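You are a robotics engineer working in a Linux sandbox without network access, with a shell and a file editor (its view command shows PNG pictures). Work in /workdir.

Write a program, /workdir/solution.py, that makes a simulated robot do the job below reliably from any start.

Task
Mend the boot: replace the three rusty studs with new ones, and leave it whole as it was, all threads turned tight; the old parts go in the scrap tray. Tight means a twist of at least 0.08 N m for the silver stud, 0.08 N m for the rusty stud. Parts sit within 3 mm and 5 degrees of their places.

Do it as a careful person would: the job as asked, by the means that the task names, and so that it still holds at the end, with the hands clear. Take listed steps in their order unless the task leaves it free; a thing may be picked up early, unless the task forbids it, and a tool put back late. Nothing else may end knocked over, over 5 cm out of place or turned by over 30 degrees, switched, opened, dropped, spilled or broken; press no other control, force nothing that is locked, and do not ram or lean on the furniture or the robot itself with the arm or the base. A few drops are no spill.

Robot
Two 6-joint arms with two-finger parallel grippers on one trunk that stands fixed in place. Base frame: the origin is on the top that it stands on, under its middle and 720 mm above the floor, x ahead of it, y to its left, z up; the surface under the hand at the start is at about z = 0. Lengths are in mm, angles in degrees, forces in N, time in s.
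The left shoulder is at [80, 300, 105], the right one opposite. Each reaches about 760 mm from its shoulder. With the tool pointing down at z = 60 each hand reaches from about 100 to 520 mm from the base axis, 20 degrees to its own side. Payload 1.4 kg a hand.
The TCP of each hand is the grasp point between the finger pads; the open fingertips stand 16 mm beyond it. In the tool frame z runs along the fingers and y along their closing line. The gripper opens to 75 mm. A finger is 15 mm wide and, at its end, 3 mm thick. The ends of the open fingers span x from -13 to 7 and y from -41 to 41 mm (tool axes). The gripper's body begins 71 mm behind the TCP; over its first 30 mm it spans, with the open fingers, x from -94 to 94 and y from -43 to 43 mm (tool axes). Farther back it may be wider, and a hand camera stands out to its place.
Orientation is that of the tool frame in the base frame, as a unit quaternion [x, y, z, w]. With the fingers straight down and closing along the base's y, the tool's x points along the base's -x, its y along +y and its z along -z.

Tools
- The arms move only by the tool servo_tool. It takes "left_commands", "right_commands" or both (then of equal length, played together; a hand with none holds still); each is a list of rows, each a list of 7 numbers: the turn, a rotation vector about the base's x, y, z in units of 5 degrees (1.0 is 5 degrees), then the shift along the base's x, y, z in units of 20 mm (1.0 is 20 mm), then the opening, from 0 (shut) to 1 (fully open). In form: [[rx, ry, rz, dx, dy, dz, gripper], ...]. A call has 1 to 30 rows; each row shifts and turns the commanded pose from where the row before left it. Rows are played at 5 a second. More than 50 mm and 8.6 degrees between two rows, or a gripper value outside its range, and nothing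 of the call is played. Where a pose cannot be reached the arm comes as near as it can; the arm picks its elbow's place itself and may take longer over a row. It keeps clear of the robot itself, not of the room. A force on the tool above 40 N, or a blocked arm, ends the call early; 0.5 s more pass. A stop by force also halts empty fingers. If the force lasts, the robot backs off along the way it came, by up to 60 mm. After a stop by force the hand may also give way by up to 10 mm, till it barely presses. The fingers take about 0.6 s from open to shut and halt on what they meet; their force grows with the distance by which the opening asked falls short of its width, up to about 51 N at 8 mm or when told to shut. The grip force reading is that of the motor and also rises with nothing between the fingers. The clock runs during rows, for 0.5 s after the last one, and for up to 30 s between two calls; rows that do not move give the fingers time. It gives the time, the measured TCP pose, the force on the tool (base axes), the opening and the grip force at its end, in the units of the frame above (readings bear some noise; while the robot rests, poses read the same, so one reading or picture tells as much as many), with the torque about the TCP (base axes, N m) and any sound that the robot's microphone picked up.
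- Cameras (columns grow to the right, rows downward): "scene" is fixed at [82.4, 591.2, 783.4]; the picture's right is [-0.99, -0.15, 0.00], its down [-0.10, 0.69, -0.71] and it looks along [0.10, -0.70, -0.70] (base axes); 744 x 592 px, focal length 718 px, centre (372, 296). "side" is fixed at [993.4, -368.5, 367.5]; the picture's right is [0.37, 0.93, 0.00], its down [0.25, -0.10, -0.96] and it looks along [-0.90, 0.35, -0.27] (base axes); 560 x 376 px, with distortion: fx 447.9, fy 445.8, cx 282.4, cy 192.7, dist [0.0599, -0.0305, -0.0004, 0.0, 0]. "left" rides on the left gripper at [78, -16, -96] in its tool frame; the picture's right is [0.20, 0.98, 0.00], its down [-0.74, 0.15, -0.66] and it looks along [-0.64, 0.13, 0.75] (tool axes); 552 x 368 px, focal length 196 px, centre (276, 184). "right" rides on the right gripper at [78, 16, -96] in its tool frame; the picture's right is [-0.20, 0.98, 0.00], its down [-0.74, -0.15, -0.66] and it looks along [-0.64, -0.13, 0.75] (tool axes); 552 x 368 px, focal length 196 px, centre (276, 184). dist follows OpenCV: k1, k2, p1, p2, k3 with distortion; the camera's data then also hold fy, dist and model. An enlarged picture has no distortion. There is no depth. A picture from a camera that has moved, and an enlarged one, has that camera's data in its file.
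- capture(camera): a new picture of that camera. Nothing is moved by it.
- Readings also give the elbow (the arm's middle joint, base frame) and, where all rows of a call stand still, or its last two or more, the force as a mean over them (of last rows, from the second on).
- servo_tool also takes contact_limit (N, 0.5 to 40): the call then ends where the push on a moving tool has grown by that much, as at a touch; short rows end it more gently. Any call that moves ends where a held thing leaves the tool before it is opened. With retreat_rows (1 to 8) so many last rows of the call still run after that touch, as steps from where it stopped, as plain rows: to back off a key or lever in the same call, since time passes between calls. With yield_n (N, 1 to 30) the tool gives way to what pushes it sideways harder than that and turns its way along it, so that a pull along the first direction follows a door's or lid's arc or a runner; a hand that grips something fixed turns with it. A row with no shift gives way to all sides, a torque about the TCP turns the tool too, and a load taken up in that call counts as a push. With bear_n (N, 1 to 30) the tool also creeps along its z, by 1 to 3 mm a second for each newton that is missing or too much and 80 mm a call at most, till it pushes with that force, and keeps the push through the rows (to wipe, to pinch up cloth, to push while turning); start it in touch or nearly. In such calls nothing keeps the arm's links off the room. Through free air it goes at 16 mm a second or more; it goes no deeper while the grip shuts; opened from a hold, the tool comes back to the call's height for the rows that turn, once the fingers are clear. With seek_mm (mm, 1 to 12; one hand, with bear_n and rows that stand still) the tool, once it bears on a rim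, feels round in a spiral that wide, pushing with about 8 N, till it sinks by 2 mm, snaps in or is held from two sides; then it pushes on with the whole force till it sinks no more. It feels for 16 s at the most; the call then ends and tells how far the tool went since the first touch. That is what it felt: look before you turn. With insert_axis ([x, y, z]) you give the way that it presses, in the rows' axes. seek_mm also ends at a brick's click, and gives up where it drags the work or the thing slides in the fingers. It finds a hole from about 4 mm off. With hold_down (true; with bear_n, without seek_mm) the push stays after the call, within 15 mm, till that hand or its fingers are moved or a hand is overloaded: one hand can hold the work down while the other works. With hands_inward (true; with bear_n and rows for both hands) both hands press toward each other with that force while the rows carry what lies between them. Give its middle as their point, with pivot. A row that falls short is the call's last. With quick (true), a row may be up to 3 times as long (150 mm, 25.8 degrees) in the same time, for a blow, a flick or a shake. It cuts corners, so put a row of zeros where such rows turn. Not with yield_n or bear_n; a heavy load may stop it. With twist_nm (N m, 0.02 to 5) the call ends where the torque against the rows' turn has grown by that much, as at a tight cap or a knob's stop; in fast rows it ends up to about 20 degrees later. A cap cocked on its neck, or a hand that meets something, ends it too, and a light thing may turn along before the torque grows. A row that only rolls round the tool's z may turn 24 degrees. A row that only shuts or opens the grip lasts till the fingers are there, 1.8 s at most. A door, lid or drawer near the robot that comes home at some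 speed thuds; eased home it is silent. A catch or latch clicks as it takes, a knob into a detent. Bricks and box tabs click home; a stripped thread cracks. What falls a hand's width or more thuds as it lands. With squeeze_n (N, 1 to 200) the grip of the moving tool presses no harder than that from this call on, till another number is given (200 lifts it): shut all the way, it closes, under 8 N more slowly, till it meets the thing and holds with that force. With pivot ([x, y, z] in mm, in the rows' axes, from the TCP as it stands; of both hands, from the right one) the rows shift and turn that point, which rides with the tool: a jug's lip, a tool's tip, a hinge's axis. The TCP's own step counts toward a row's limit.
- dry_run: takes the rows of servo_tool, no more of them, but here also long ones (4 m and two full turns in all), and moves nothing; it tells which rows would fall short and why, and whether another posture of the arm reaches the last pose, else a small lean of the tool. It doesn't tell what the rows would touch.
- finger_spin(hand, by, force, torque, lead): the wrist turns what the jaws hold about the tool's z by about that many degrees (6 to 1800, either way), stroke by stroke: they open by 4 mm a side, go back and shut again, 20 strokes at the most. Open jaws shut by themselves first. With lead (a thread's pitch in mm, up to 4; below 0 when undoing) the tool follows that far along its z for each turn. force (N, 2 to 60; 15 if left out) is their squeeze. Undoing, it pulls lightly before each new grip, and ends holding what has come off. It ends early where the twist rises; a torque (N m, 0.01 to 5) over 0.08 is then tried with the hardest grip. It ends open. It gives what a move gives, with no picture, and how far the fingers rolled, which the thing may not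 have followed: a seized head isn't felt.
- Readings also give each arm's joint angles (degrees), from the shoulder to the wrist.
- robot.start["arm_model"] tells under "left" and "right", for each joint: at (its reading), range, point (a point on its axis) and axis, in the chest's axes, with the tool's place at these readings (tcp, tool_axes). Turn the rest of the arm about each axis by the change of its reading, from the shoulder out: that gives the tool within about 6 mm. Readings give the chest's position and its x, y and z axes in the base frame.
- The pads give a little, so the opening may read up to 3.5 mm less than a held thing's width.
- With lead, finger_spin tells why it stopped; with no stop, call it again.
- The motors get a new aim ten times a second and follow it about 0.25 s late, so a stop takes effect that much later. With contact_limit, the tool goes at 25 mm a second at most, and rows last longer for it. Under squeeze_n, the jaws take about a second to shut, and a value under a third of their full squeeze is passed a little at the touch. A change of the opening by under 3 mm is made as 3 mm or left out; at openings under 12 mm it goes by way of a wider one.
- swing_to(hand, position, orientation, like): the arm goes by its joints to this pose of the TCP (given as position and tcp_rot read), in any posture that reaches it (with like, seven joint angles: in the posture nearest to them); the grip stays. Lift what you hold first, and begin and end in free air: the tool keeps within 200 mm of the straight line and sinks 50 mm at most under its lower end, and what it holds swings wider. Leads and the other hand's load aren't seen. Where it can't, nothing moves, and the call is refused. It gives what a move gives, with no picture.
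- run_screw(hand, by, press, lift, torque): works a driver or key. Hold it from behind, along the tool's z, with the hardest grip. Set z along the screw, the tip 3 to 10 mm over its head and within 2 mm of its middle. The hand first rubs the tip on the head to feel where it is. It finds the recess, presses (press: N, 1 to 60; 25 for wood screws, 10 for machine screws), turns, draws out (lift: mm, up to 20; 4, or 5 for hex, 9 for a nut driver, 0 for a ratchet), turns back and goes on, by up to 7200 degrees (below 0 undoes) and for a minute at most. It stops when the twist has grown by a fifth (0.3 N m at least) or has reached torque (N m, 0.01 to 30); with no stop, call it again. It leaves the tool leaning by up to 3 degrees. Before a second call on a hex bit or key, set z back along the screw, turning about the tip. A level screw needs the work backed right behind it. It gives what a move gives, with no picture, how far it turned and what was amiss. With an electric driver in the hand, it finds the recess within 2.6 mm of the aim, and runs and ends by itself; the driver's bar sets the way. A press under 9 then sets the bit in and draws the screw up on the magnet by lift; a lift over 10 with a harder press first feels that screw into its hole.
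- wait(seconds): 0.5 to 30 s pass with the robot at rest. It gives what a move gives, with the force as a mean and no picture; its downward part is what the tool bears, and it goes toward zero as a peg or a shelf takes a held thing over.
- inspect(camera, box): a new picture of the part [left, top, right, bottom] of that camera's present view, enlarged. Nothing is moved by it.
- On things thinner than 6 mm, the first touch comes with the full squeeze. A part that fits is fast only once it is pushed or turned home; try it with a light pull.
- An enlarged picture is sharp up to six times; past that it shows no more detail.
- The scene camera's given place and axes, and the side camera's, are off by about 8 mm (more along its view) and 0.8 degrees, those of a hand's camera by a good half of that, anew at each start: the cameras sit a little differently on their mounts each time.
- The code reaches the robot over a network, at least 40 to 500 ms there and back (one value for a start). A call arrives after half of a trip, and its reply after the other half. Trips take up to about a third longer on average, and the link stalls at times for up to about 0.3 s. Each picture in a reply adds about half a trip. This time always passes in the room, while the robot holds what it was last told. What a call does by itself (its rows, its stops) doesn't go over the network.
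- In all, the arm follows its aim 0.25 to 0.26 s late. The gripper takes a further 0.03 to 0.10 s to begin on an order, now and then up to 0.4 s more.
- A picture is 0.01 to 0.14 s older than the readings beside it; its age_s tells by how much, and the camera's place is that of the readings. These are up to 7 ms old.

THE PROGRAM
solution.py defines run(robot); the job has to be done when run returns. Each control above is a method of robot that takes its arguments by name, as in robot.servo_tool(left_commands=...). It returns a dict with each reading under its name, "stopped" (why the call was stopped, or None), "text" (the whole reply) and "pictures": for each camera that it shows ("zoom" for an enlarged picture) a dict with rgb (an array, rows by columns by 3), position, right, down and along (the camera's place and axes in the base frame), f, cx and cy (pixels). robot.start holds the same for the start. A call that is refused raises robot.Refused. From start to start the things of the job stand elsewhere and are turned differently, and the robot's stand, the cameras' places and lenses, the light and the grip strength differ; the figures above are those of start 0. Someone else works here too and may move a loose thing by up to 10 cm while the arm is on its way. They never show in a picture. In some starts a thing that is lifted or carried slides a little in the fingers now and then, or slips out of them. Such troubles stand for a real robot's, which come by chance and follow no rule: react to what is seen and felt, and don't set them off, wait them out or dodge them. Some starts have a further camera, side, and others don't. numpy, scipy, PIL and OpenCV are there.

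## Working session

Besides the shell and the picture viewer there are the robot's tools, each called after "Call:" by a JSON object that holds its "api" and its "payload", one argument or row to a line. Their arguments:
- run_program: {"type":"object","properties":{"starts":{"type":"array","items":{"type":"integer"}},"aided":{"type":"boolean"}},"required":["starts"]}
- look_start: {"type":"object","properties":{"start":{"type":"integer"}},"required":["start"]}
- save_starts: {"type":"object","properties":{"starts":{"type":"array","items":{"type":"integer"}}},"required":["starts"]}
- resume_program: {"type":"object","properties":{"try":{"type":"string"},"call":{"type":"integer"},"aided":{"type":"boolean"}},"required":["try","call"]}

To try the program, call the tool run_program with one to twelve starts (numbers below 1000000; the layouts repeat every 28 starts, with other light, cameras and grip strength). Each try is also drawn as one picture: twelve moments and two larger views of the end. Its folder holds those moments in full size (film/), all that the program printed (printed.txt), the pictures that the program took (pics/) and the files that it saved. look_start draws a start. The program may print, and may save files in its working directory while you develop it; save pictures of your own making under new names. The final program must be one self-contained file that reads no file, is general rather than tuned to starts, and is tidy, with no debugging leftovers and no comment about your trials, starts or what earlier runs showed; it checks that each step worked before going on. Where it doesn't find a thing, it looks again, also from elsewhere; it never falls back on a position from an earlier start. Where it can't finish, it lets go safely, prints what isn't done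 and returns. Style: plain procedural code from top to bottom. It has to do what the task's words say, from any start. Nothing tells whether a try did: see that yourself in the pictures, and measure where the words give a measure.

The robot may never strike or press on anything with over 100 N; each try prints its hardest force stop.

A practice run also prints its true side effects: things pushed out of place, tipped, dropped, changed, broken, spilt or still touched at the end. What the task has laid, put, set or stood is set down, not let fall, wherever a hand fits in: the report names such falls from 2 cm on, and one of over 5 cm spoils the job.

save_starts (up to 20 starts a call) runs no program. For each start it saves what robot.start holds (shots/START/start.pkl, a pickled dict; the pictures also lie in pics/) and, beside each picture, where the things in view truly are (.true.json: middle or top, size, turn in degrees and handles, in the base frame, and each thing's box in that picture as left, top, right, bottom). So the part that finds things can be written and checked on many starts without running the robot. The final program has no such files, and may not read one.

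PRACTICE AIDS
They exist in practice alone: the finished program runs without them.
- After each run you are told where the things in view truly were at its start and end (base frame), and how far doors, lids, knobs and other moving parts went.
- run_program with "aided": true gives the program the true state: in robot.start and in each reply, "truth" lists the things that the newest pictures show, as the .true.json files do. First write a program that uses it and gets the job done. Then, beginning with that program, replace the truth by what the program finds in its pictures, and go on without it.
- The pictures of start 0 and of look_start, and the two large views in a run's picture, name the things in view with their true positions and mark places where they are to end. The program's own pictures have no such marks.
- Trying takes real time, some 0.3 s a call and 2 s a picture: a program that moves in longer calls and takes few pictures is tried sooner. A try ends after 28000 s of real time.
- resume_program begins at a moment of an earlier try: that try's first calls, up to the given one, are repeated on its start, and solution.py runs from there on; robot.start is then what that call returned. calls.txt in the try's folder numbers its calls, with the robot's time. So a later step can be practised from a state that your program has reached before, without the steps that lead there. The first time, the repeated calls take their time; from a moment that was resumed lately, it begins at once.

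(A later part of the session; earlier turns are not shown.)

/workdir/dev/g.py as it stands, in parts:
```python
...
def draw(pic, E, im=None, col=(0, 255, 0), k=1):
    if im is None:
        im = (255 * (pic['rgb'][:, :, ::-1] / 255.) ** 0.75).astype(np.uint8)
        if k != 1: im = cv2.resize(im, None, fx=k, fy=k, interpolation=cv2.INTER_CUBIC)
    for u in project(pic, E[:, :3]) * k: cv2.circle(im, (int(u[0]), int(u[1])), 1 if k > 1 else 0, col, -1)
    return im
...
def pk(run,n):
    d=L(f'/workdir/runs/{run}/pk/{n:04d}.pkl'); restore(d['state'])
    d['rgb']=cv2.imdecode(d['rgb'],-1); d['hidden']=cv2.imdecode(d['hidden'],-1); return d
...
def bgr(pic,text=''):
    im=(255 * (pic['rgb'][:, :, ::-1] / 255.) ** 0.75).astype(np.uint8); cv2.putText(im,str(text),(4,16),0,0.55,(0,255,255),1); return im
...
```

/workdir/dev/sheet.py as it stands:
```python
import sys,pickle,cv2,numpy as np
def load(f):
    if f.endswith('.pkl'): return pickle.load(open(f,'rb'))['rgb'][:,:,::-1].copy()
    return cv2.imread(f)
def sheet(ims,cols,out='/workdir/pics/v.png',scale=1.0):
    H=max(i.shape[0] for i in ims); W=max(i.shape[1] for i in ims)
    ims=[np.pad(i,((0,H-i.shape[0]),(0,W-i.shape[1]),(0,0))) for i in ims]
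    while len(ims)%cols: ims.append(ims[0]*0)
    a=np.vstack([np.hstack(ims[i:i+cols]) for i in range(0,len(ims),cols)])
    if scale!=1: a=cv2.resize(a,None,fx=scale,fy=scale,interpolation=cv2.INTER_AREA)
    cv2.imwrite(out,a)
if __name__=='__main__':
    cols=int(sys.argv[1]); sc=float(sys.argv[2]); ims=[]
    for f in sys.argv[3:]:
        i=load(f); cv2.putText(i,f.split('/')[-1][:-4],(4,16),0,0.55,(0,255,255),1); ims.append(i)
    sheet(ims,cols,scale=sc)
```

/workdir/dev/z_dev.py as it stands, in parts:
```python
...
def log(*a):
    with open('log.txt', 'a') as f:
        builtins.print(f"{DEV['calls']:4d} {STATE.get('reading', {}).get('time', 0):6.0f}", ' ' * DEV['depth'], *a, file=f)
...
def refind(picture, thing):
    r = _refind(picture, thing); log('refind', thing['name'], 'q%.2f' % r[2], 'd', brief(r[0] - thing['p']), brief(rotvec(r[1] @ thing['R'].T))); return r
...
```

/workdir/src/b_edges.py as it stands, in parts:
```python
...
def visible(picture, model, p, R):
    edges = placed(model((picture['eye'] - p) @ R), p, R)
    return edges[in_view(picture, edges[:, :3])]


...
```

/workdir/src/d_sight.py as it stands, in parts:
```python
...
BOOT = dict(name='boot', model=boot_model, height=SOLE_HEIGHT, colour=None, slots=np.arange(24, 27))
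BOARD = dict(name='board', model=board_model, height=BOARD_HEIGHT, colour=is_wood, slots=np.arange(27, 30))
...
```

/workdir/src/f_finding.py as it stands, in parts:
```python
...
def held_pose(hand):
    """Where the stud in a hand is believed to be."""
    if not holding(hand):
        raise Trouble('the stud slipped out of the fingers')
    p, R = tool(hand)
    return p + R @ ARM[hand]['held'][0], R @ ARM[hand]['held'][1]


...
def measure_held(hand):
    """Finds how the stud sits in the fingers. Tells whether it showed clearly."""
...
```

```bash
cd /workdir; cut -c1-250 runs/020_start0/log.txt | awk 'NR>150' | grep -v "go_over\|settle(\|^ *[0-9]* *[0-9]* *stroke" | sed 's/F\[/F[/; s/  */ /g' | cut -c1-230 | head -135
```

```text
 143 239 refind boot q0.73 d [0.4,1.6,6.7] [0.6,1.1,3.1]
 144 239 measure_held(right) = True ([3.4,0.5,6.7], <y-178 z[-1.0,-0.04,0.03]>) world ([130.2,16.9,170.4], <y-107 z[0.29,0.96,0.03]>)TRUE silver [137.0, 25.0, 170.0] yaw165.0 tilt87 z[160.0, 179.0] 
 144 239 plan_laying() = ([156.1,-102.5,127.5], <y-45 z[0.23,0.06,-0.97]>) 
 146 244 refind boot q0.78 d [0.5,-0.5,-6.2] [-0.2,-0.2,-0.6]
 147 245 move(right, [155.8,-102.2,135.5], <y-45 z[0.23,0.05,-0.97]>) = None -> r [154.5,-101.1,135.0] <y-45 z[0.23,0.06,-0.97]> F[0.6, 1.1, 3.3] Tz0.01 w18.5 g24.4 
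 148 246 move(right, [155.8,-102.2,126.5], <y-45 z[0.23,0.05,-0.97]>) = None -> r [156.0,-102.0,127.7] <y-45 z[0.23,0.06,-0.97]> F[0.2, 0.7, 0.5] Tz-0.02 w18.5 g23.7 
 150 248 move(right, [156.1,-102.1,151.6], <y-45 z[0.23,0.05,-0.97]>) = None -> r [156.7,-101.5,150.7] <y-45 z[0.23,0.05,-0.97]> F[-0.5, -1.7, -2.3] Tz-0.01 w29.5 g0.0 
 150 248 < lay_on_sole = {p=[155.5,-98.9,120.9] R=<y-228 z[0.66,-0.75,0.08]> rusty=False} 
 150 248 > pick_up({p=[155.5,-98.9,120.9] R=<y-228 z[0.66,-0.75,0.08]> rusty=False})
 150 248 plan_grip({p=[155.5,-98.9,120.9] R=<y-228 z[0.66,-0.75,0.08]> rusty=False}) = ([161.8,-106.0,123.8], <y-49 z[-0.44,0.5,-0.74]>, 31.00) 
 153 252 refind boot q0.78 d [-7.7,-1.6,-2.0] [-1.7,-0.3,0.4]
 154 252 lying_stud([155.5,-98.9,120.9], <y-228 z[0.66,-0.75,0.08]>, 14) = {p=[151.4,-87.7,106.2] R=<y-173 z[0.98,0.13,-0.14]> quality=0.49 rusty=False} TRUE silver [171.0, -104.0, 119.0] yaw39.0 tilt152 z[104.0, 135.0] 
 154 252 plan_grip({p=[151.4,-87.7,106.2] R=<y-173 z[0.98,0.13,-0.14]> rusty=False quality=0.49}, <y-49 z[-0.44,0.5,-0.74]>) = ([152.7,-90.1,127.4], <y-173 z[-0.03,0.21,-0.98]>, 30) 
 157 260 refind boot q0.75 d [3.6,0.7,-0.1] [0.6,0.3,0.5]
 158 260 lying_stud([151.4,-87.7,106.2], <y-173 z[0.98,0.13,-0.14]>, 14) = {p=[148.2,-79.8,102.2] R=<y20 z[-0.91,-0.12,0.39]> quality=0.43 rusty=False} TRUE silver [171.0, -104.0, 119.0] yaw39.0 tilt152 z[104.0, 135.0] cpu2
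 158 260 plan_grip({p=[148.2,-79.8,102.2] R=<y20 z[-0.91,-0.12,0.39]> rusty=False quality=0.43}, <y-173 z[-0.03,0.21,-0.98]>) = ([141.8,-80.7,126.3], <y-172 z[0.4,0.05,-0.91]>, 31.00) 
 161 264 refind boot q0.77 d [1.4,-1.1,0.4] [-0.1,0.5,-0.1]
 162 264 lying_stud([148.2,-79.8,102.2], <y20 z[-0.91,-0.12,0.39]>, 14) = {p=[152.8,-88.1,111.5] R=<y8 z[-0.99,-0.13,0.07]> quality=0.46 rusty=False} TRUE silver [171.0, -104.0, 119.0] yaw39.0 tilt152 z[104.0, 135.0] 
 162 264 plan_grip({p=[152.8,-88.1,111.5] R=<y8 z[-0.99,-0.13,0.07]> rusty=False quality=0.46}, <y-172 z[0.4,0.05,-0.91]>) = ([151.9,-88.0,124.0], <y-187 z[0.0,0.0,-1.0]>, 31) 
 165 268 refind boot q0.76 d [-0.5,-0.5,-0.3] [-0.0,0.1,-0.2]
 166 268 lying_stud([152.8,-88.1,111.5], <y8 z[-0.99,-0.13,0.07]>, 14) = {p=[149.5,-86.7,103.3] R=<y19 z[-0.91,-0.12,0.39]> quality=0.43 rusty=False} TRUE silver [171.0, -104.0, 119.0] yaw39.0 tilt152 z[104.0, 135.0] cpu2
 166 268 plan_grip({p=[149.5,-86.7,103.3] R=<y19 z[-0.91,-0.12,0.39]> rusty=False quality=0.43}, <y-187 z[0.0,0.0,-1.0]>) = ([148.3,-89.1,127.5], <y-188 z[0.03,0.21,-0.98]>, 31) 
 167 271 move(right, [148.3,-89.1,147.5], <y-188 z[0.03,0.21,-0.98]>) = None -> r [147.8,-89.1,147.8] <y-188 z[0.03,0.21,-0.98]> F[0.2, 2.3, 0.5] Tz-0.03 w29.5 g0.1 
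 169 272 refind boot q0.74 d [-0.1,1.1,-0.0] [0.2,0.0,0.1]
 170 272 lying_stud([149.5,-86.7,103.3], <y19 z[-0.91,-0.12,0.39]>, 14) = {p=[148.9,-80.1,103.3] R=<y7 z[-0.92,-0.12,0.37]> quality=0.39 rusty=False} TRUE silver [171.0, -104.0, 119.0] yaw39.0 tilt152 z[104.0, 135.0] cpu2
 170 272 plan_grip({p=[148.9,-80.1,103.3] R=<y7 z[-0.92,-0.12,0.37]> rusty=False quality=0.39}, <y-188 z[0.03,0.21,-0.98]>) = ([147.7,-82.5,127.5], <y-188 z[0.03,0.21,-0.98]>, 31) 
 172 276 move(right, [147.7,-82.5,137.5], <y-188 z[0.03,0.21,-0.98]>) = None -> r [146.8,-82.1,137.0] <y-187 z[0.03,0.2,-0.98]> F[1.1, -1.4, 0.8] Tz0.0 w29.5 g0.1 
 173 277 move(right, [147.7,-82.5,127.5], <y-188 z[0.03,0.21,-0.98]>) = None -> r [147.4,-82.7,128.0] <y-188 z[0.03,0.21,-0.98]> F[-0.1, 0.1, 0.0] Tz-0.01 w29.5 g0.1 
 174 280 shut(right, 25) = 0.00 -> r [148.0,-83.0,127.9] <y-188 z[0.03,0.21,-0.98]> F[0.4, 0.7, 0.1] Tz0.02 w0.0 g19.3 
 174 280 PRINT put_in: the fingers missed a stud
 175 281 > put_in(4)
 175 281 > find_loose(False, 1)
 177 285 refind board q0.62 d [1.4,-2.2,-5.0] [0.0,1.6,-1.1]
 177 285 cups ([303.5,-522.4,102.2])
 178 285 lying_stud([192.2,-408.1,13.0]) = {p=[194.0,-419.6,9.6] R=<y-89 z[-0.02,1.0,-0.05]> quality=0.52 rusty=False} TRUE silver [200.0, -413.0, 9.0] yaw-180.0 tilt90 z[0.0, 17.0] 
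 178 285 < find_loose = {p=[194.0,-419.6,9.6] R=<y-89 z[-0.02,1.0,-0.05]> quality=0.52 rusty=False} 
 178 285 > pick_up({p=[194.0,-419.6,9.6] R=<y-89 z[-0.02,1.0,-0.05]> quality=0.52 rusty=False})
 180 289 refind board q0.65 d [-3.4,0.5,3.1] [-1.3,-4.3,0.1]
 181 289 lying_stud([194.0,-419.6,9.6], <y-89 z[-0.02,1.0,-0.05]>, 25) = {p=[185.8,-415.4,9.9] R=<y-91 z[0.02,1.0,-0.03]> quality=0.51 rusty=False} TRUE silver [200.0, -413.0, 9.0] yaw-180.0 tilt90 z[0.0, 17.0] 
 181 289 plan_grip({p=[185.8,-415.4,9.9] R=<y-91 z[0.02,1.0,-0.03]> quality=0.51 rusty=False}) = ([185.9,-414.4,17.0], <y-91 z[0.0,0.0,-1.0]>, 30) 
 184 292 refind board q0.77 d [2.8,-0.4,-9.7] [-1.7,0.5,-0.0]
 185 292 lying_stud([185.8,-415.4,9.9], <y-91 z[0.02,1.0,-0.03]>, 14) = {p=[186.4,-415.1,12.1] R=<y-91 z[0.01,1.0,-0.05]> quality=0.55 rusty=False} TRUE silver [200.0, -413.0, 9.0] yaw-180.0 tilt90 z[0.0, 17.0] 
 185 292 plan_grip({p=[186.4,-415.1,12.1] R=<y-91 z[0.01,1.0,-0.05]> quality=0.55 rusty=False}, <y-91 z[0.0,0.0,-1.0]>) = ([186.4,-414.1,17.0], <y-91 z[0.0,0.0,-1.0]>, 30) 
 186 294 move(right, [186.4,-414.1,37.0], <y-91 z[0.0,0.0,-1.0]>) = None -> r [184.7,-412.4,34.4] <y-91 z[-0.0,0.01,-1.0]> F[-0.1, -0.4, 0.7] Tz0.03 w31.0 g0.1 
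 188 295 refind board q0.69 d [0.2,1.2,3.7] [0.7,0.2,0.1]
 189 295 lying_stud([186.4,-415.1,12.1], <y-91 z[0.01,1.0,-0.05]>, 14) = {p=[186.6,-415.1,11.6] R=<y-91 z[0.01,1.0,-0.06]> quality=0.59 rusty=False} TRUE silver [200.0, -413.0, 9.0] yaw-180.0 tilt90 z[0.0, 17.0] 
 189 295 plan_grip({p=[186.6,-415.1,11.6] R=<y-91 z[0.01,1.0,-0.06]> quality=0.59 rusty=False}, <y-91 z[0.0,0.0,-1.0]>) = ([186.6,-414.1,17.0], <y-91 z[0.0,0.0,-1.0]>, 30) 
 191 298 move(right, [186.6,-414.1,27.0], <y-91 z[0.0,0.0,-1.0]>) = None -> r [185.9,-411.7,26.6] <y-91 z[-0.0,0.0,-1.0]> F[-1.1, -0.3, 0.8] Tz0.04 w31.0 g0.0 
 194 300 move(right, [186.6,-414.1,17.0], <y-91 z[0.0,0.0,-1.0]>) = None -> r [185.8,-413.9,18.8] <y-91 z[-0.0,0.0,-1.0]> F[0.5, 0.5, 6.1] Tz0.04 w31.0 g0.1 
 195 302 shut(right, 25) = 18.50 -> r [183.2,-413.3,18.5] <y-91 z[-0.02,0.0,-1.0]> F[-0.2, 0.4, 6.1] Tz0.01 w18.5 g23.6 
 196 303 move(right, [183.2,-413.3,40.5], <y-91 z[0.0,0.0,-1.0]>) = None -> r [182.2,-413.5,40.4] <y-91 z[-0.01,0.0,-1.0]> F[0.8, 0.4, -1.5] Tz-0.05 w18.5 g23.9 
 197 303 measure_held(right) = True ([-0.8,0.0,6.2], <y1 z[1.0,0.01,0.06]>) world ([182.2,-414.3,34.2], <y-92 z[0.03,1.0,-0.05]>)TRUE silver [196.0, -414.0, 30.0] yaw-179.0 tilt90 z[21.0, 38.0] 
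 197 303 plan_standing(right, 4) = None 
 197 303 > lay_on_sole()
 200 311 refind boot q0.70 d [-3.8,0.4,6.8] [1.4,1.6,-0.8]
 201 311 measure_held(right) = True ([-1.7,-0.0,7.2], <y1 z[1.0,0.01,0.07]>) world ([128.1,23.9,166.3], <y78 z[-0.2,-0.97,-0.12]>)TRUE silver [138.0, 26.0, 166.0] yaw-10.0 tilt95 z[156.0, 176.0] 
 201 311 plan_laying() = ([149.2,-98.2,125.0], <y-228 z[0.1,-0.12,-0.99]>) 
 203 315 refind boot q0.67 d [2.8,-1.1,-3.9] [-0.8,-0.6,-0.3]
 204 316 move(right, [150.1,-98.0,133.0], <y-227 z[0.1,-0.11,-0.99]>) = None -> r [151.6,-97.8,132.8] <y-227 z[0.11,-0.11,-0.99]> F[-0.7, 1.0, 1.4] Tz0.01 w18.7 g24.1 
 205 317 move(right, [150.1,-98.0,124.0], <y-227 z[0.1,-0.11,-0.99]>) = None -> r [150.1,-98.5,122.9] <y-227 z[0.1,-0.11,-0.99]> F[0.0, 1.3, 2.4] Tz-0.02 w18.7 g24.3 
 207 320 move(right, [149.6,-98.3,146.9], <y-227 z[0.11,-0.11,-0.99]>) = None -> r [149.9,-99.3,147.5] <y-227 z[0.1,-0.11,-0.99]> F[-0.1, -2.2, -1.1] Tz0.02 w29.7 g0.0 
 207 320 < lay_on_sole = {p=[149.6,-98.0,115.6] R=<y-227 z[0.68,-0.73,0.09]> rusty=False} 
 207 320 > pick_up({p=[149.6,-98.0,115.6] R=<y-227 z[0.68,-0.73,0.09]> rusty=False})
 207 320 plan_grip({p=[149.6,-98.0,115.6] R=<y-227 z[0.68,-0.73,0.09]> rusty=False}) = ([156.1,-105.0,123.8], <y-47 z[-0.45,0.49,-0.74]>, 31.00) 
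 210 325 refind boot q0.76 d [-2.7,1.9,-2.1] [-0.9,-0.3,-0.3]
 211 325 lying_stud([149.6,-98.0,115.6], <y-227 z[0.68,-0.73,0.09]>, 14) = {p=[149.3,-97.7,116.9] R=<y-227 z[0.68,-0.71,0.17]> quality=0.62 rusty=False} TRUE silver [161.0, -96.0, 117.0] yaw43.0 tilt77 z[106.0, 128.0] 
 211 325 plan_grip({p=[149.3,-97.7,116.9] R=<y-227 z[0.68,-0.71,0.17]> rusty=False quality=0.62}, <y-47 z[-0.45,0.49,-0.74]>) = ([155.3,-104.1,124.5], <y-46 z[-0.42,0.44,-0.79]>, 31.00) 
 212 326 move(right, [155.3,-104.1,144.5], <y-46 z[-0.42,0.44,-0.79]>) = None -> r [156.4,-104.5,144.6] <y-47 z[-0.41,0.45,-0.79]> F[1.3, 0.1, -0.1] Tz0.02 w29.7 g0.2 
 214 327 refind boot q0.75 d [-1.3,0.7,-0.1] [-0.1,-0.0,0.2]
 215 327 lying_stud([149.3,-97.7,116.9], <y-227 z[0.68,-0.71,0.17]>, 14) = {p=[149.1,-97.6,116.0] R=<y-226 z[0.67,-0.7,0.24]> quality=0.66 rusty=False} TRUE silver [161.0, -96.0, 117.0] yaw43.0 tilt77 z[106.0, 128.0] 
 215 327 plan_grip({p=[149.1,-97.6,116.0] R=<y-226 z[0.67,-0.7,0.24]> rusty=False quality=0.66}, <y-46 z[-0.42,0.44,-0.79]>) = ([154.7,-103.4,125.6], <y-46 z[-0.38,0.39,-0.84]>, 31.00) 
 217 330 move(right, [154.7,-103.4,135.6], <y-46 z[-0.38,0.39,-0.84]>) = None -> r [153.7,-104.7,136.5] <y-46 z[-0.38,0.39,-0.84]> F[0.2, -0.8, -0.7] Tz-0.01 w29.7 g0.0 
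 219 331 move(right, [154.7,-103.4,125.6], <y-46 z[-0.38,0.39,-0.84]>) = None -> r [155.0,-102.6,125.9] <y-46 z[-0.38,0.39,-0.84]> F[-0.3, 0.2, 0.4] Tz0.04 w29.7 g0.1 
 220 333 shut(right, 25) = 18.70 -> r [154.7,-102.7,124.7] <y-46 z[-0.39,0.39,-0.83]> F[0.1, 0.7, 2.4] Tz0.0 w18.7 g25.1 
 221 334 SOUND ['heard: thud']
 221 334 move(right, [154.7,-102.7,146.7], <y-46 z[-0.38,0.39,-0.84]>) = None -> r [154.9,-102.4,146.7] <y-46 z[-0.38,0.39,-0.84]> F[-0.3, 0.5, -1.0] Tz0.01 w18.5 g24.0 
 222 334 measure_held(right) = True ([1.0,-0.2,11.7], <y-180 z[-0.72,0.0,-0.69]>) world ([149.8,-97.3,137.4], <y-226 z[0.68,-0.71,0.19]>)TRUE silver [162.0, -95.0, 138.0] yaw44.0 tilt77 z[127.0, 149.0] 
 222 334 plan_standing(right, 4) = <y-260 z[-0.13,0.71,-0.69]> 
 222 334 > stand_in_hole(right, 4)
 224 338 refind boot q0.74 d [1.8,-2.1,1.2] [0.6,1.0,0.1]
 225 338 measure_held(right) = True ([1.7,-0.0,10.8], <y-181 z[-0.72,0.03,-0.7]>) world ([111.2,-92.8,168.5], <y-104 z[0.15,0.69,0.71]>)TRUE silver [121.0, -88.0, 169.0] yaw165.0 tilt44 z[154.0, 184.0] 
 225 338 plan_standing(right, 4) = <y50 z[0.45,0.56,-0.7]> 
 227 340 refind boot q0.76 d [1.0,3.0,0.9] [1.2,0.2,0.1]
 228 340 measure_held(right) = True ([2.3,0.0,10.5], <y-180 z[-0.74,0.02,-0.67]>) world ([118.4,-77.6,154.3], <y-130 z[0.02,0.03,1.0]>)TRUE silver [129.0, -74.0, 156.0] yaw140.0 tilt1 z[144.0, 169.0] 
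 229 342 move(right, [117.4,-79.7,145.2], <y51 z[0.46,0.58,-0.67]>) = None -> r [114.9,-79.3,146.4] <y51 z[0.45,0.58,-0.67]> F[0.0, 0.7, 1.7] Tz0.0 w18.5 g23.7 
 230 342 refind boot q0.74 d [0.0,0.3,-0.3] [-0.1,-0.0,0.1]
 231 342 measure_held(right) = True ([0.9,-0.0,11.7], <y-180 z[-0.72,-0.0,-0.7]>) world ([119.8,-73.1,138.0], <y-129 z[-0.01,-0.04,1.0]>)TRUE silver [130.0, -71.0, 140.0] yaw141.0 tilt3 z[127.0, 153.0] 
 232 343 move(right, [116.4,-80.7,137.4], <y51 z[0.45,0.56,-0.7]>) = None -> r [116.5,-80.9,134.3] <y51 z[0.45,0.55,-0.7]> F[-1.1, -1.2, -0.1] Tz0.0 w18.5 g24.2 
 233 343 refind boot q0.68 d [0.6,-0.2,-0.7] [0.0,-0.0,-0.2]
 234 344 move(right, [116.4,-80.8,130.9], <y51 z[0.45,0.56,-0.7]>) = None -> r [116.3,-81.2,133.8] <y51 z[0.45,0.56,-0.7]> F[-0.2, 1.7, 0.0] Tz-0.02 w18.5 g24.7 
 235 345 move(right, [119.0,-77.7,130.9], <y51 z[0.45,0.56,-0.7]>) = None -> r [117.1,-80.8,131.6] <y52 z[0.44,0.56,-0.7]> F[-6.0, -6.2, 9.1] Tz-0.12 w18.5 g23.9 
 236 346 move(right, [113.3,-84.7,130.9], <y51 z[0.45,0.56,-0.7]>) = None -> r [115.1,-80.7,133.7] <y51 z[0.46,0.56,-0.69]> F[3.9, 3.1, -3.9] Tz0.08 w18.5 g23.7 
 237 348 move(right, [119.6,-76.9,130.9], <y51 z[0.45,0.56,-0.7]>) = None -> r [117.5,-80.5,132.2] <y52 z[0.44,0.55,-0.71]> F[-5.0, -6.0, 1.8] Tz-0.08 w18.5 g24.0 
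 238 348 refind boot q0.66 d [0.9,0.5,-1.9] [-0.4,-0.0,-0.0]
 239 348 measure_held(right) = True ([1.1,-0.0,11.5], <y-181 z[-0.72,-0.0,-0.69]>) world ([121.8,-74.9,124.5], <y-127 z[0.02,0.01,1.0]>)TRUE silver [131.0, -73.0, 126.0] yaw143.0 tilt0 z[114.0, 138.0] 
 240 349 move(right, [116.3,-80.6,131.9], <y51 z[0.45,0.56,-0.7]>) = None -> r [115.2,-80.9,134.6] <y51 z[0.44,0.56,-0.7]> F[-0.1, -2.8, 4.4] Tz0.05 w18.5 g24.2 
 242 352 move(right, [115.6,-81.0,158.9], <y51 z[0.44,0.56,-0.7]>) = None -> r [115.5,-79.5,158.1] <y52 z[0.44,0.57,-0.7]> F[0.8, 0.1, -0.6] Tz0.0 w29.5 g0.0 
 242 352 > screw_in(4)
 242 352 > begin_strokes(4)
 244 354 refind boot q0.77 d [-2.7,-3.8,3.0] [-0.1,1.3,0.3]
 246 356 move(right, [120.8,-74.9,160.5], <y75 z[0.0,0.0,-1.0]>) = None -> r [120.0,-74.1,160.8] <y75 z[0.0,0.01,-1.0]> F[0.3, 0.3, 1.1] Tz-0.07 w29.5 g0.1 
 247 356 refind boot q0.76 d [-1.9,1.2,0.9] [0.3,0.7,0.3]
 248 356 seated_stud(right, 4) = {out=5.70 flats=23.66 rusty=False} TRUE silver [131.0, -73.0, 126.0] yaw143.0 tilt0 z[114.0, 138.0] 
 249 358 move(right, [120.6,-74.6,134.4], <y75 z[0.0,0.0,-1.0]>) = None -> r [120.6,-75.1,135.1] <y75 z[0.0,0.0,-1.0]> F[0.5, 1.5, 1.0] Tz0.03 w29.5 g0.0 
 249 358 < begin_strokes = {hand=right k=4 lean=0 least=-45.12 greatest=194.88 merit=182.40 yaw=74.88 out=5.70 flats=23.66 rusty=False} 
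 252 360 refind boot q0.79 d [0.8,0.5,0.1] [-0.0,-0.3,0.0]
 254 363 shut(right, 25) = 16.30 -> r [120.6,-74.0,134.4] <y-216 z[-0.0,0.0,-1.0]> F[-0.3, 0.7, 3.3] Tz0.01 w16.3 g25.1 
 258 371 refind boot q0.73 d [1.5,0.2,-0.8] [-0.1,-0.3,-0.1]
 261 375 shut(right, 25) = 16.30 -> r [120.9,-74.5,133.7] <y-165 z[-0.01,0.0,-1.0]> F[-0.2, -0.4, -0.1] Tz-0.01 w16.3 g22.8 
 265 384 refind boot q0.73 d [-0.4,-0.2,-0.1] [-0.1,-0.1,0.1]
 268 388 shut(right, 25) = 16.30 -> r [120.7,-74.7,133.6] <y-164 z[-0.0,-0.0,-1.0]> F[-0.5, 0.0, 0.4] Tz0.03 w16.3 g23.4 
 272 397 refind boot q0.73 d [0.5,-0.4,-0.4] [-0.2,-0.0,-0.1]
 274 400 shut(right, 25) = 16.30 -> r [120.8,-73.9,132.2] <y-164 z[0.0,0.0,-1.0]> F[-0.7, 0.1, 0.2] Tz-0.02 w16.3 g23.3 
 278 409 refind boot q0.74 d [0.2,0.4,0.4] [0.2,-0.1,-0.0]
 280 412 shut(right, 25) = 16.30 -> r [120.8,-73.6,131.7] <y-164 z[-0.0,-0.0,-1.0]> F[0.1, -0.3, 1.2] Tz-0.02 w16.3 g23.4 
 284 421 refind boot q0.73 d [-0.4,-0.4,-0.2] [-0.0,0.1,-0.0]
 287 424 shut(right, 25) = 16.30 -> r [120.5,-74.5,131.9] <y-165 z[-0.0,0.0,-1.0]> F[-1.3, 0.0, 0.7] Tz0.0 w16.3 g23.5 
 291 434 refind boot q0.73 d [0.2,-0.0,0.2] [-0.1,-0.0,0.1]
 294 437 shut(right, 25) = 16.30 -> r [121.1,-74.4,132.6] <y-165 z[-0.0,0.01,-1.0]> F[-0.2, 2.1, -0.3] Tz0.0 w16.3 g23.0 
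 298 447 refind boot q0.73 d [-0.1,0.2,0.1] [0.0,0.1,-0.1]
 300 450 shut(right, 25) = 16.30 -> r [120.5,-74.2,131.3] <y-165 z[-0.0,-0.0,-1.0]> F[-0.5, -1.4, 0.0] Tz0.02 w16.3 g23.3 
 305 462 refind boot q0.73 d [0.4,-0.0,0.0] [0.0,-0.2,0.1]
 308 466 shut(right, 25) = 16.30 -> r [122.1,-73.5,130.9] <y-164 z[0.0,0.0,-1.0]> F[0.4, -0.1, 0.4] Tz-0.03 w16.3 g25.6 
 310 478 STOP stopped in row 4 (right hand): the torque grew by the amount asked; the commanded pose is now the measured one
 310 478 > holds_twist({hand=right k=4 lean=0 least=-45.12 greatest=194.88 merit=182.40 yaw=-27.80 out=-0.10 flats=-27.80 rusty=False})
 313 482 refind boot q0.78 d [-1.8,0.3,0.2] [-0.1,0.3,0.2]
 315 485 shut(right, 22) = 16.30 -> r [120.6,-74.7,132.0] <y-208 z[0.0,0.01,-1.0]> F[1.2, -0.5, -0.2] Tz0.1 w16.3 g18.5 
 317 487 < holds_twist = True 
 319 490 move(right, [120.9,-74.5,153.5], <y-212 z[0.0,0.0,-1.0]>) = None -> r [121.2,-74.6,150.3] <y-212 z[0.0,-0.0,-1.0]> F[-0.3, -1.6, -2.4] Tz0.0 w30.8 g0.0 
 320 490 refind boot q0.80 d [-0.4,-0.9,0.1] [-0.2,0.5,0.1]
 321 490 seated_stud(right, 4) = {out=-0.17 flats=35.01 rusty=False} TRUE silver [131.0, -73.0, 120.0] yaw-145.0 tilt0 z[108.0, 133.0] 
 321 490 END real 732 cpu 60
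```

```bash
cd /workdir/dev; cat > v.py <<'EOF'
# usage: v.py run cols scale n n n ...   (draws boot/board edges as believed on whole pictures)
from g import *
run,cols,sc=sys.argv[1],int(sys.argv[2]),float(sys.argv[3]); ims=[]
for n in sys.argv[4:]:
    pic=pk(run,int(n.rstrip('bBh'))); im=bgr(pic,n)
    if n[-1]=='b': draw(pic,visible(pic,boot_model,BOOT['p'],BOOT['R']),im)
    if n[-1]=='B':
        p,R,q,_=refind(pic,BOARD); draw(pic,visible(pic,board_model,p,R),im)
    if n[-1]=='h':
        measure_held.__globals__['look']=lambda *a: pic
        measure_held(pic['hand']); draw(pic,visible(pic,stud_model,*held_pose(pic['hand'])),im)
    ims.append(im)
sheet(ims,cols,scale=sc)
EOF
python3 v.py 020_start0 3 1 141h 144h 197h 154 158 211
```

```text
(no output)
```

View /workdir/pics/v.png

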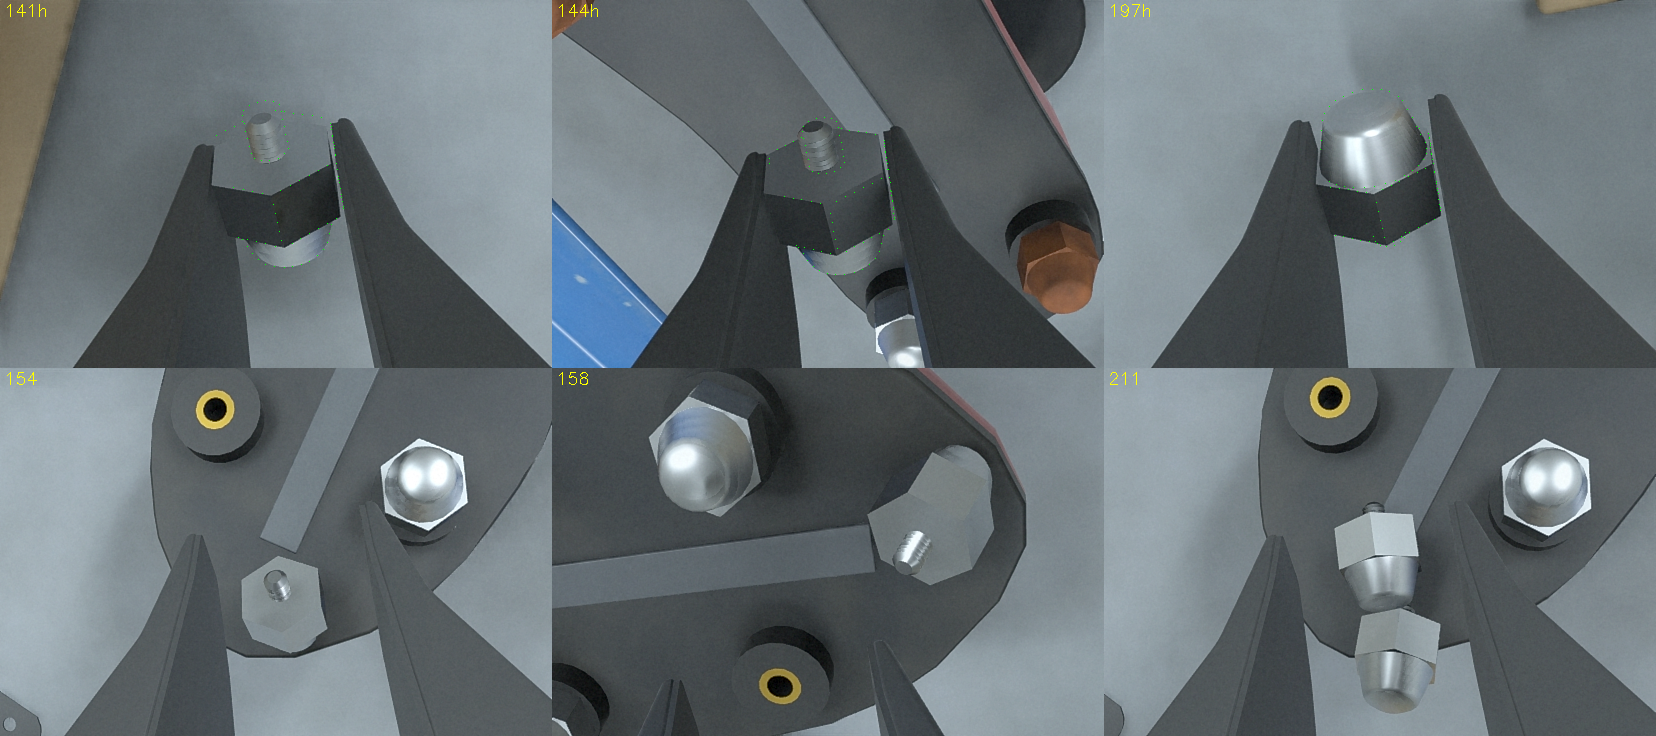

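```bash
cd /workdir; cat > dev/lg.sh <<'EOF'
#!/bin/bash
# lg.sh run from to [exclude-regex]
awk -v a=$2 -v b=$3 '$1>=a && $1<=b || $1 !~ /^[0-9]+$/' /workdir/runs/$1/log.txt | grep -Ev "${4:-go_over|settle\(|stroke\(}" | sed -E 's/ +/ /g; s/= None //; s/quality=/q/; s/rusty=/r/g; s/(move|go_over)\((right|left), /\1(/; s/(pick_up|plan_grip|lying_stud)\(.*\) =/\1 =/; s/\.0([],])/\1/g' | cut -c1-${W:-200}
EOF
chmod +x dev/lg.sh; dev/lg.sh 020_start1 0 14 ; dev/lg.sh 020_start1 75 201 "settle\(|stroke\(|refind boot"| head -90
```

```text
 1 0 calibrate_camera(left) = 0.84 
 2 0 calibrate_camera(right) = 0.82 
 2 0 > get_bearings()
 2 0 > find(boot)
 3 0 > find(board)
 4 0 > find(scrap tray)
 8 19 refind boot q0.75 d [-1.9,-33.4,13.4] [-3.4,1.7,1.3]
 10 23 refind boot q0.76 d [-4,0.6,-1.9] [-0.4,-0.3,0.3]
 10 23 ['rusty', 'silver', 'silver', 'rusty', 'rusty', 'silver']
 10 23 > take_out(3)
 10 23 > unscrew(3)
 10 23 > begin_strokes(3)
 12 26 refind boot q0.82 d [-2,-0.9,-0.8] [-0.3,0.6,-0.3]
 14 29 move([194.5,-57.6,160.9], <y61 z[0.05,0.09,-0.99]>) -> r [192.3,-56.6,161.1] <y61 z[0.05,0.09,-0.99]> F[-3, -1.8, -2.8] Tz0.0 w31.4 g0.1 
 77 150 shut(right, 35) = 16.20 -> r [193.1,-57.4,133.3] <y21 z[0.1,0.04,-0.99]> F[-0.2, 1.6, -0.2] Tz0.05 w16.2 g30.6 
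 82 160 shut(right, 35) = 16.20 -> r [192.9,-57.7,134.5] <y21 z[0.1,0.04,-0.99]> F[0.8, 3.6, 1.3] Tz0.02 w16.2 g29.9 
 88 170 shut(right, 35) = 16.20 -> r [192.2,-56.7,134.1] <y21 z[0.1,0.04,-0.99]> F[-0.3, -1.1, -0.4] Tz-0.06 w16.2 g28.8 
 90 175 move([195.2,-56.9,140.4], <y-219 z[-0.09,0.07,-0.99]>) -> r [196,-57.3,134.4] <y-219 z[-0.09,0.06,-0.99]> F[-1.5, -2.4, -5.7] Tz-0.01 w16.2 g29.0 
 91 176 move([195.2,-56.9,134.4], <y-219 z[-0.09,0.07,-0.99]>) -> r [195.5,-55.9,134.4] <y-219 z[-0.09,0.06,-0.99]> F[1, 2.4, 2.7] Tz-0.04 w16.2 g28.5 
 91 176 comes_out(right, 3) = False -> r [195.5,-55.9,134.4] <y-219 z[-0.09,0.06,-0.99]> F[1, 2.4, 2.7] Tz-0.04 w16.2 g28.5 
 95 182 shut(right, 35) = 16.20 -> r [193.4,-57.4,134.2] <y21 z[0.1,0.04,-0.99]> F[0.7, 2.3, 0.4] Tz0.01 w16.2 g28.5 
 97 187 move([195.4,-56.7,140.6], <y-219 z[-0.09,0.07,-0.99]>) -> r [195.3,-56.6,134.8] <y-220 z[-0.09,0.06,-0.99]> F[0.5, -2.3, -2.3] Tz0.03 w16.2 g29.1 
 98 188 move([195.4,-56.7,134.6], <y-219 z[-0.09,0.07,-0.99]>) -> r [195.7,-55.9,134.7] <y-220 z[-0.09,0.07,-0.99]> F[1.4, 1.9, 0.5] Tz-0.01 w16.2 g28.4 
 98 188 comes_out(right, 3) = False -> r [195.7,-55.9,134.7] <y-220 z[-0.09,0.07,-0.99]> F[1.4, 1.9, 0.5] Tz-0.01 w16.2 g28.4 
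 103 195 shut(right, 35) = 16.20 -> r [191.8,-57.4,133.7] <y20 z[0.1,0.04,-0.99]> F[-0.9, -2.1, -1.4] Tz0.0 w16.2 g29.9 
 105 200 move([195.9,-57.4,140.1], <y-219 z[-0.09,0.06,-0.99]>) -> r [196.6,-58.1,134.2] <y-220 z[-0.09,0.05,-0.99]> F[-2.6, -4.4, -5.8] Tz-0.05 w16.2 g29.5 
 106 201 move([195.9,-57.4,134.1], <y-219 z[-0.09,0.06,-0.99]>) -> r [195.9,-56.6,134.2] <y-219 z[-0.09,0.06,-0.99]> F[1.4, 1, 2.2] Tz-0.04 w16.2 g29.8 
 106 201 comes_out(right, 3) = False -> r [195.9,-56.6,134.2] <y-219 z[-0.09,0.06,-0.99]> F[1.4, 1, 2.2] Tz-0.04 w16.2 g29.8 
 110 208 shut(right, 35) = 16.20 -> r [192.3,-58,133.8] <y20 z[0.1,0.04,-0.99]> F[0, 2.1, 0.7] Tz0.03 w16.2 g29.8 
 112 212 move([195.9,-57.7,140], <y-220 z[-0.09,0.06,-0.99]>) -> r [196.5,-58.2,134.1] <y-220 z[-0.09,0.05,-0.99]> F[-2.4, -3.2, -6.1] Tz0.0 w16.2 g29.9 
 113 213 move([195.9,-57.7,134], <y-220 z[-0.09,0.06,-0.99]>) -> r [196.3,-57,133.7] <y-220 z[-0.09,0.06,-0.99]> F[0.7, 2.7, 1.8] Tz-0.03 w16.2 g29.9 
 113 213 comes_out(right, 3) = False -> r [196.3,-57,133.7] <y-220 z[-0.09,0.06,-0.99]> F[0.7, 2.7, 1.8] Tz-0.03 w16.2 g29.9 
 117 220 shut(right, 35) = 16.20 -> r [193.2,-57.9,133.8] <y20 z[0.1,0.04,-0.99]> F[0.6, 2.9, -0.1] Tz0.08 w16.2 g29.3 
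 119 224 move([195.5,-57.2,140.9], <y-219 z[-0.09,0.06,-0.99]>) -> r [195.7,-58.3,140.7] <y-219 z[-0.09,0.06,-0.99]> F[-1.7, -1.9, -0.9] Tz-0.03 w16.2 g29.4 
 119 224 comes_out(right, 3) = True -> r [195.7,-58.3,140.7] <y-219 z[-0.09,0.06,-0.99]> F[-1.7, -1.9, -0.9] Tz-0.03 w16.2 g29.4 
 119 224 > put_in_tray()
 119 224 > view_tray()
 120 228 go_over([380,-341.9,181], <y-7 z[0,0,-1]>) -> r [375.9,-341.7,180.1] <y-7 z[0.15,-0.01,-0.99]> F[-1.6, 0.2, -0.3] Tz0.03 w16.2 g29.1 
 121 228 refind board q0.68 d [-9.9,4.5,-8.4] [2.9,-0.9,2]
 121 228 cups ([330.9,-567.8,103])
 121 228 spot_tray(pic) = True [384.3,-351.7,25.5] 
 121 228 < view_tray = () 
 122 228 measure_held(right) = True ([0.4,0.3,9.8], <y-91 z[-0.14,-0.02,-0.99]>) world ([379.4,-346.6,176.9], <y82 z[-0,0.03,1]>)TRUE rusty [358, -347, 180] yaw111.0 tilt4 z[166, 193] 
 123 232 go_over([384.7,-352,88.5], <y-9 z[0,0,-1]>) -> r [385.6,-351.9,89.7] <y-9 z[-0,-0,-1]> F[-1.8, 1.1, 0] Tz-0.05 w16.2 g29.7 
 124 232 refind board q0.66 d [2.5,3.4,-0.7] [-0.6,1.6,-0.4]
 124 232 spot_tray(pic) = True [387.7,-348.2,27.2] 
 125 234 move([384.7,-352,38.5], <y-9 z[0,0,-1]>) -> r [384.8,-352.4,37.9] <y-9 z[-0,-0,-1]> F[-0.7, -0.3, 0.8] Tz0.0 w16.2 g29.3 
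 126 236 move([384.7,-352,28.5], <y-9 z[0,0,-1]>) -> r [385.1,-352.3,33.3] <y-9 z[-0,0,-1]> F[1.5, 0.4, 5.6] Tz-0.01 w16.2 g29.0 
 128 239 move([384.7,-352.2,55.1], <y-9 z[-0,0,-1]>) -> r [384.3,-353.4,52.2] <y-9 z[-0.01,0,-1]> F[-2.6, 0.6, -1.4] Tz-0.01 w27.2 g0.0 
 128 239 > gather_scrap(1)
 128 239 > view_tray()
 129 241 go_over([372.8,-346,181], <y-8 z[0,0,-1]>) -> r [374,-349,181.5] <y-9 z[0.16,-0.02,-0.99]> F[2.6, -1.2, 1] Tz0.03 w27.2 g0.1 
 130 241 refind board q0.69 d [0.8,-0.2,-0.4] [0.4,-1.5,0.6]
 130 241 cups ([333.6,-565.4,100.4])
 130 241 spot_tray(pic) = True [385.7,-347.3,26.2] 
 130 241 < view_tray = ([386.7,-356.3,17.2]) 
 130 241 > put_in(3)
 130 241 > find_loose(False, 1)
 131 245 go_over([200,-300,181], <y0 z[0,0,-1]>) -> r [201.2,-300.1,182.3] <y1 z[0.27,0.01,-0.96]> F[-0.3, -1.5, 1] Tz0.01 w27.2 g0.1 
 132 245 refind board q0.72 d [0.5,0.8,2.2] [-0.4,0.3,0.5]
 132 245 cups ([334.5,-572.6,97.3])
 133 245 lying_stud = {p=[169,-131.1,117.7] R=<y61 z[-0.48,-0.88,-0.03]> q0.23 rFalse} TRUE silver [156, -108, 120] yaw-106.0 tilt0 z[108, 133] cpu2
 134 245 lying_stud = {p=[332.6,-214.8,11.6] R=<y-25 z[-0.9,0.43,0]> q0.56 rFalse} TRUE silver [320, -212, 9] yaw-115.0 tilt90 z[0, 17] cpu2
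 134 245 < find_loose = {p=[332.6,-214.8,11.6] R=<y-25 z[-0.9,0.43,0]> q0.56 rFalse} 
 134 245 > pick_up({p=[332.6,-214.8,11.6] R=<y-25 z[-0.9,0.43,0]> q0.56 rFalse})
 135 254 go_over([332.6,-214.8,181], <y17 z[0,0,-1]>) -> r [323,-215.6,182.8] <y18 z[0.09,0.03,-1]> F[-1.6, -0.9, -0.8] Tz-0.02 w27.2 g0.1 
 136 254 refind board q0.76 d [2.2,-1,5] [0,-0.1,-0.2]
 137 254 lying_stud = {p=[339.2,-213.9,6.6] R=<y-25 z[-0.91,0.42,-0.01]> q0.55 rFalse} TRUE silver [320, -212, 9] yaw-115.0 tilt90 z[0, 17] 
 137 254 plan_grip = ([338.3,-213.5,17], <y-25 z[0,0,-1]>, 30) 
 138 258 go_over([338.3,-213.5,62], <y-25 z[0,0,-1]>) -> r [338.8,-208.4,62.8] <y-25 z[0,0,-1]> F[0.7, 0, 0.4] Tz0.01 w27.2 g0.0 
 140 260 refind board q0.68 d [-1.6,0.8,-0.9] [-0.6,0.2,-0.5]
 141 260 lying_stud = {p=[337.8,-212,9.9] R=<y-25 z[-0.9,0.43,-0.04]> q0.63 rFalse} TRUE silver [320, -212, 9] yaw-115.0 tilt90 z[0, 17] 
 141 260 plan_grip = ([336.9,-211.6,17], <y-25 z[0,0,-1]>, 30) 
 142 263 move([336.9,-211.6,37], <y-25 z[0,0,-1]>) -> r [337.5,-210.5,37.1] <y-25 z[0.01,0,-1]> F[0.1, -0.6, 1.7] Tz0.01 w30.2 g0.1 
 144 264 refind board q0.65 d [0.2,0,-0.3] [-0.3,-0,0]
 145 264 lying_stud = {p=[337.9,-211.4,9.4] R=<y-25 z[-0.91,0.42,-0.03]> q0.65 rFalse} TRUE silver [320, -212, 9] yaw-115.0 tilt90 z[0, 17] 
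 145 264 plan_grip = ([337,-210.9,17], <y-25 z[0,0,-1]>, 30) 
 147 268 move([337,-210.9,27], <y-25 z[0,0,-1]>) -> r [336.9,-210.9,27.5] <y-24 z[-0,-0,-1]> F[-0.6, 0.1, 1.2] Tz-0.06 w30.2 g0.1 
 148 270 move([337,-210.9,17], <y-25 z[0,0,-1]>) -> r [337.4,-210.8,17] <y-25 z[-0,-0,-1]> F[-0.7, 1.1, 0.8] Tz-0.02 w30.2 g0.0 
 149 272 shut(right, 25) = 18.50 -> r [337.3,-210.6,16.3] <y-24 z[-0,-0,-1]> F[1.1, -0.5, 1.8] Tz0.03 w18.5 g24.0 
 150 273 move([337.3,-210.6,38.3], <y-25 z[0,0,-1]>) -> r [337.3,-210.6,36.1] <y-25 z[-0,0,-1]> F[1.1, 0.1, -1.5] Tz-0.02 w18.5 g25.0 
 151 273 measure_held(right) = True ([-0.7,0.1,7.4], <y-0 z[1,-0,0.04]>) world ([337.9,-210.8,28.7], <y-25 z[-0.91,0.41,-0.04]>)TRUE silver [321, -212, 28] yaw-116.0 tilt90 z[20, 37] 
 151 273 plan_standing(right, 3) 
 151 273 > lay_on_sole()
 152 278 go_over([177,-9.6,181], <y68 z[0,0,-1]>) -> r [175.4,-11.5,182] <y68 z[0.05,0.14,-0.99]> F[-0.6, 0.4, -0.3] Tz-0.02 w18.5 g24.6 
 154 278 measure_held(right) = True ([-0.6,0.2,7.3], <y-0 z[1,-0,0.04]>) world ([175.1,-8.6,168.4], <y68 z[-0.37,-0.91,-0.18]>)TRUE silver [154, -6, 168] yaw-23.0 tilt98 z[158, 178] 
 154 278 plan_laying() = ([144.8,-128.5,130.2], <y-251 z[0.42,0.01,-0.91]>) 
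 155 282 go_over([144.8,-128.5,158.2], <y-251 z[0.42,0.01,-0.91]>) -> r [144.6,-127.6,158.9] <y-251 z[0.42,0.01,-0.91]> F[-0.4, 0.7, 1.3] Tz0.0 w18.5 g24.2 
 157 284 move([146,-127.6,138.2], <y-251 z[0.42,0.01,-0.91]>) -> r [145.9,-126.8,138.5] <y-250 z[0.43,0.01,-0.9]> F[-0.3, 2, 2.2] Tz-0.03 w18.5 g24.1 
 158 286 move([146,-127.6,129.2], <y-251 z[0.42,0.01,-0.91]>) -> r [146,-127.8,129.4] <y-251 z[0.42,0.01,-0.91]> F[-0.6, 0.8, 1.3] Tz-0.01 w18.5 g24.6 
 160 289 move([146,-128,153.4], <y-251 z[0.42,0.02,-0.91]>) -> r [146.7,-128.8,153] <y-251 z[0.42,0.01,-0.91]> F[-0.1, -1.4, -2.5] Tz0.02 w29.4 g0.0 
 160 289 < lay_on_sole = {p=[148.7,-127.2,122.7] R=<y-251 z[0.3,-0.95,0.08]> rFalse} 
 160 289 > pick_up({p=[148.7,-127.2,122.7] R=<y-251 z[0.3,-0.95,0.08]> rFalse})
 160 289 plan_grip = ([151.6,-136.3,123.7], <y-73 z[-0.2,0.64,-0.74]>, 31.00) 
 161 294 go_over([151.6,-136.3,153.7], <y-73 z[-0.2,0.64,-0.74]>) -> r [152.3,-136.3,154.3] <y-73 z[-0.2,0.64,-0.74]> F[0.8, -1, 0.8] Tz0.03 w29.4 g0.1 
 164 295 lying_stud = {p=[150.4,-113.3,105.9] R=<y-195 z[0.96,-0.26,-0.15]> q0.49 rFalse} TRUE silver [156, -108, 120] yaw-106.0 tilt0 z[108, 133] 
 164 295 plan_grip = ([149.4,-113.3,124.9], <y-0 z[0.21,-0,-0.98]>, 31) 
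 165 301 go_over([149.4,-113.3,159.9], <y-0 z[0.21,-0,-0.98]>) -> r [150.5,-112.2,159.5] <y-0 z[0.22,0.01,-0.97]> F[0.1, -1.2, -0.5] Tz-0.02 w29.4 g0.0 
 168 303 lying_stud = {p=[165.9,-104.9,123.4] R=<y-2 z[-0.7,0.03,0.71]> q0.28 rFalse} TRUE silver [156, -108, 120] yaw-106.0 tilt0 z[108, 133] cpu2
 169 303 lying_stud = {p=[170.1,72.1,116.1] R=<y61 z[-0.48,-0.87,-0.03]> q0.22 rFalse} TRUE rusty [159, 78, 120] yaw-106.0 tilt0 z[108, 133] 
 170 303 lying_stud = {p=[221.9,67.2,123.8] R=<y45 z[-0.47,-0.45,0.76]> q0.33 rFalse} TRUE silver [201, 66, 120] yaw-106.0 tilt0 z[108, 133] cpu2
 171 303 lying_stud = {p=[427.9,-140.4,17.7] R=<y-231 z[0.42,-0.47,0.78]> q0.33 rFalse} TRUE rusty [365, -356, 24] yaw110.0 tilt0 z[12, 37] cpu2
 172 303 lying_stud = {p=[238.7,-376,12.2] R=<y-2 z[-1,0.04,-0.03]> q0.68 rFalse} TRUE silver [209, -384, 9] yaw-96.0 tilt90 z[0, 17] cpu2
 172 303 plan_grip = ([237.2,-377.7,20.5], <y-17 z[0.06,0.2,-0.98]>, 31) 
```

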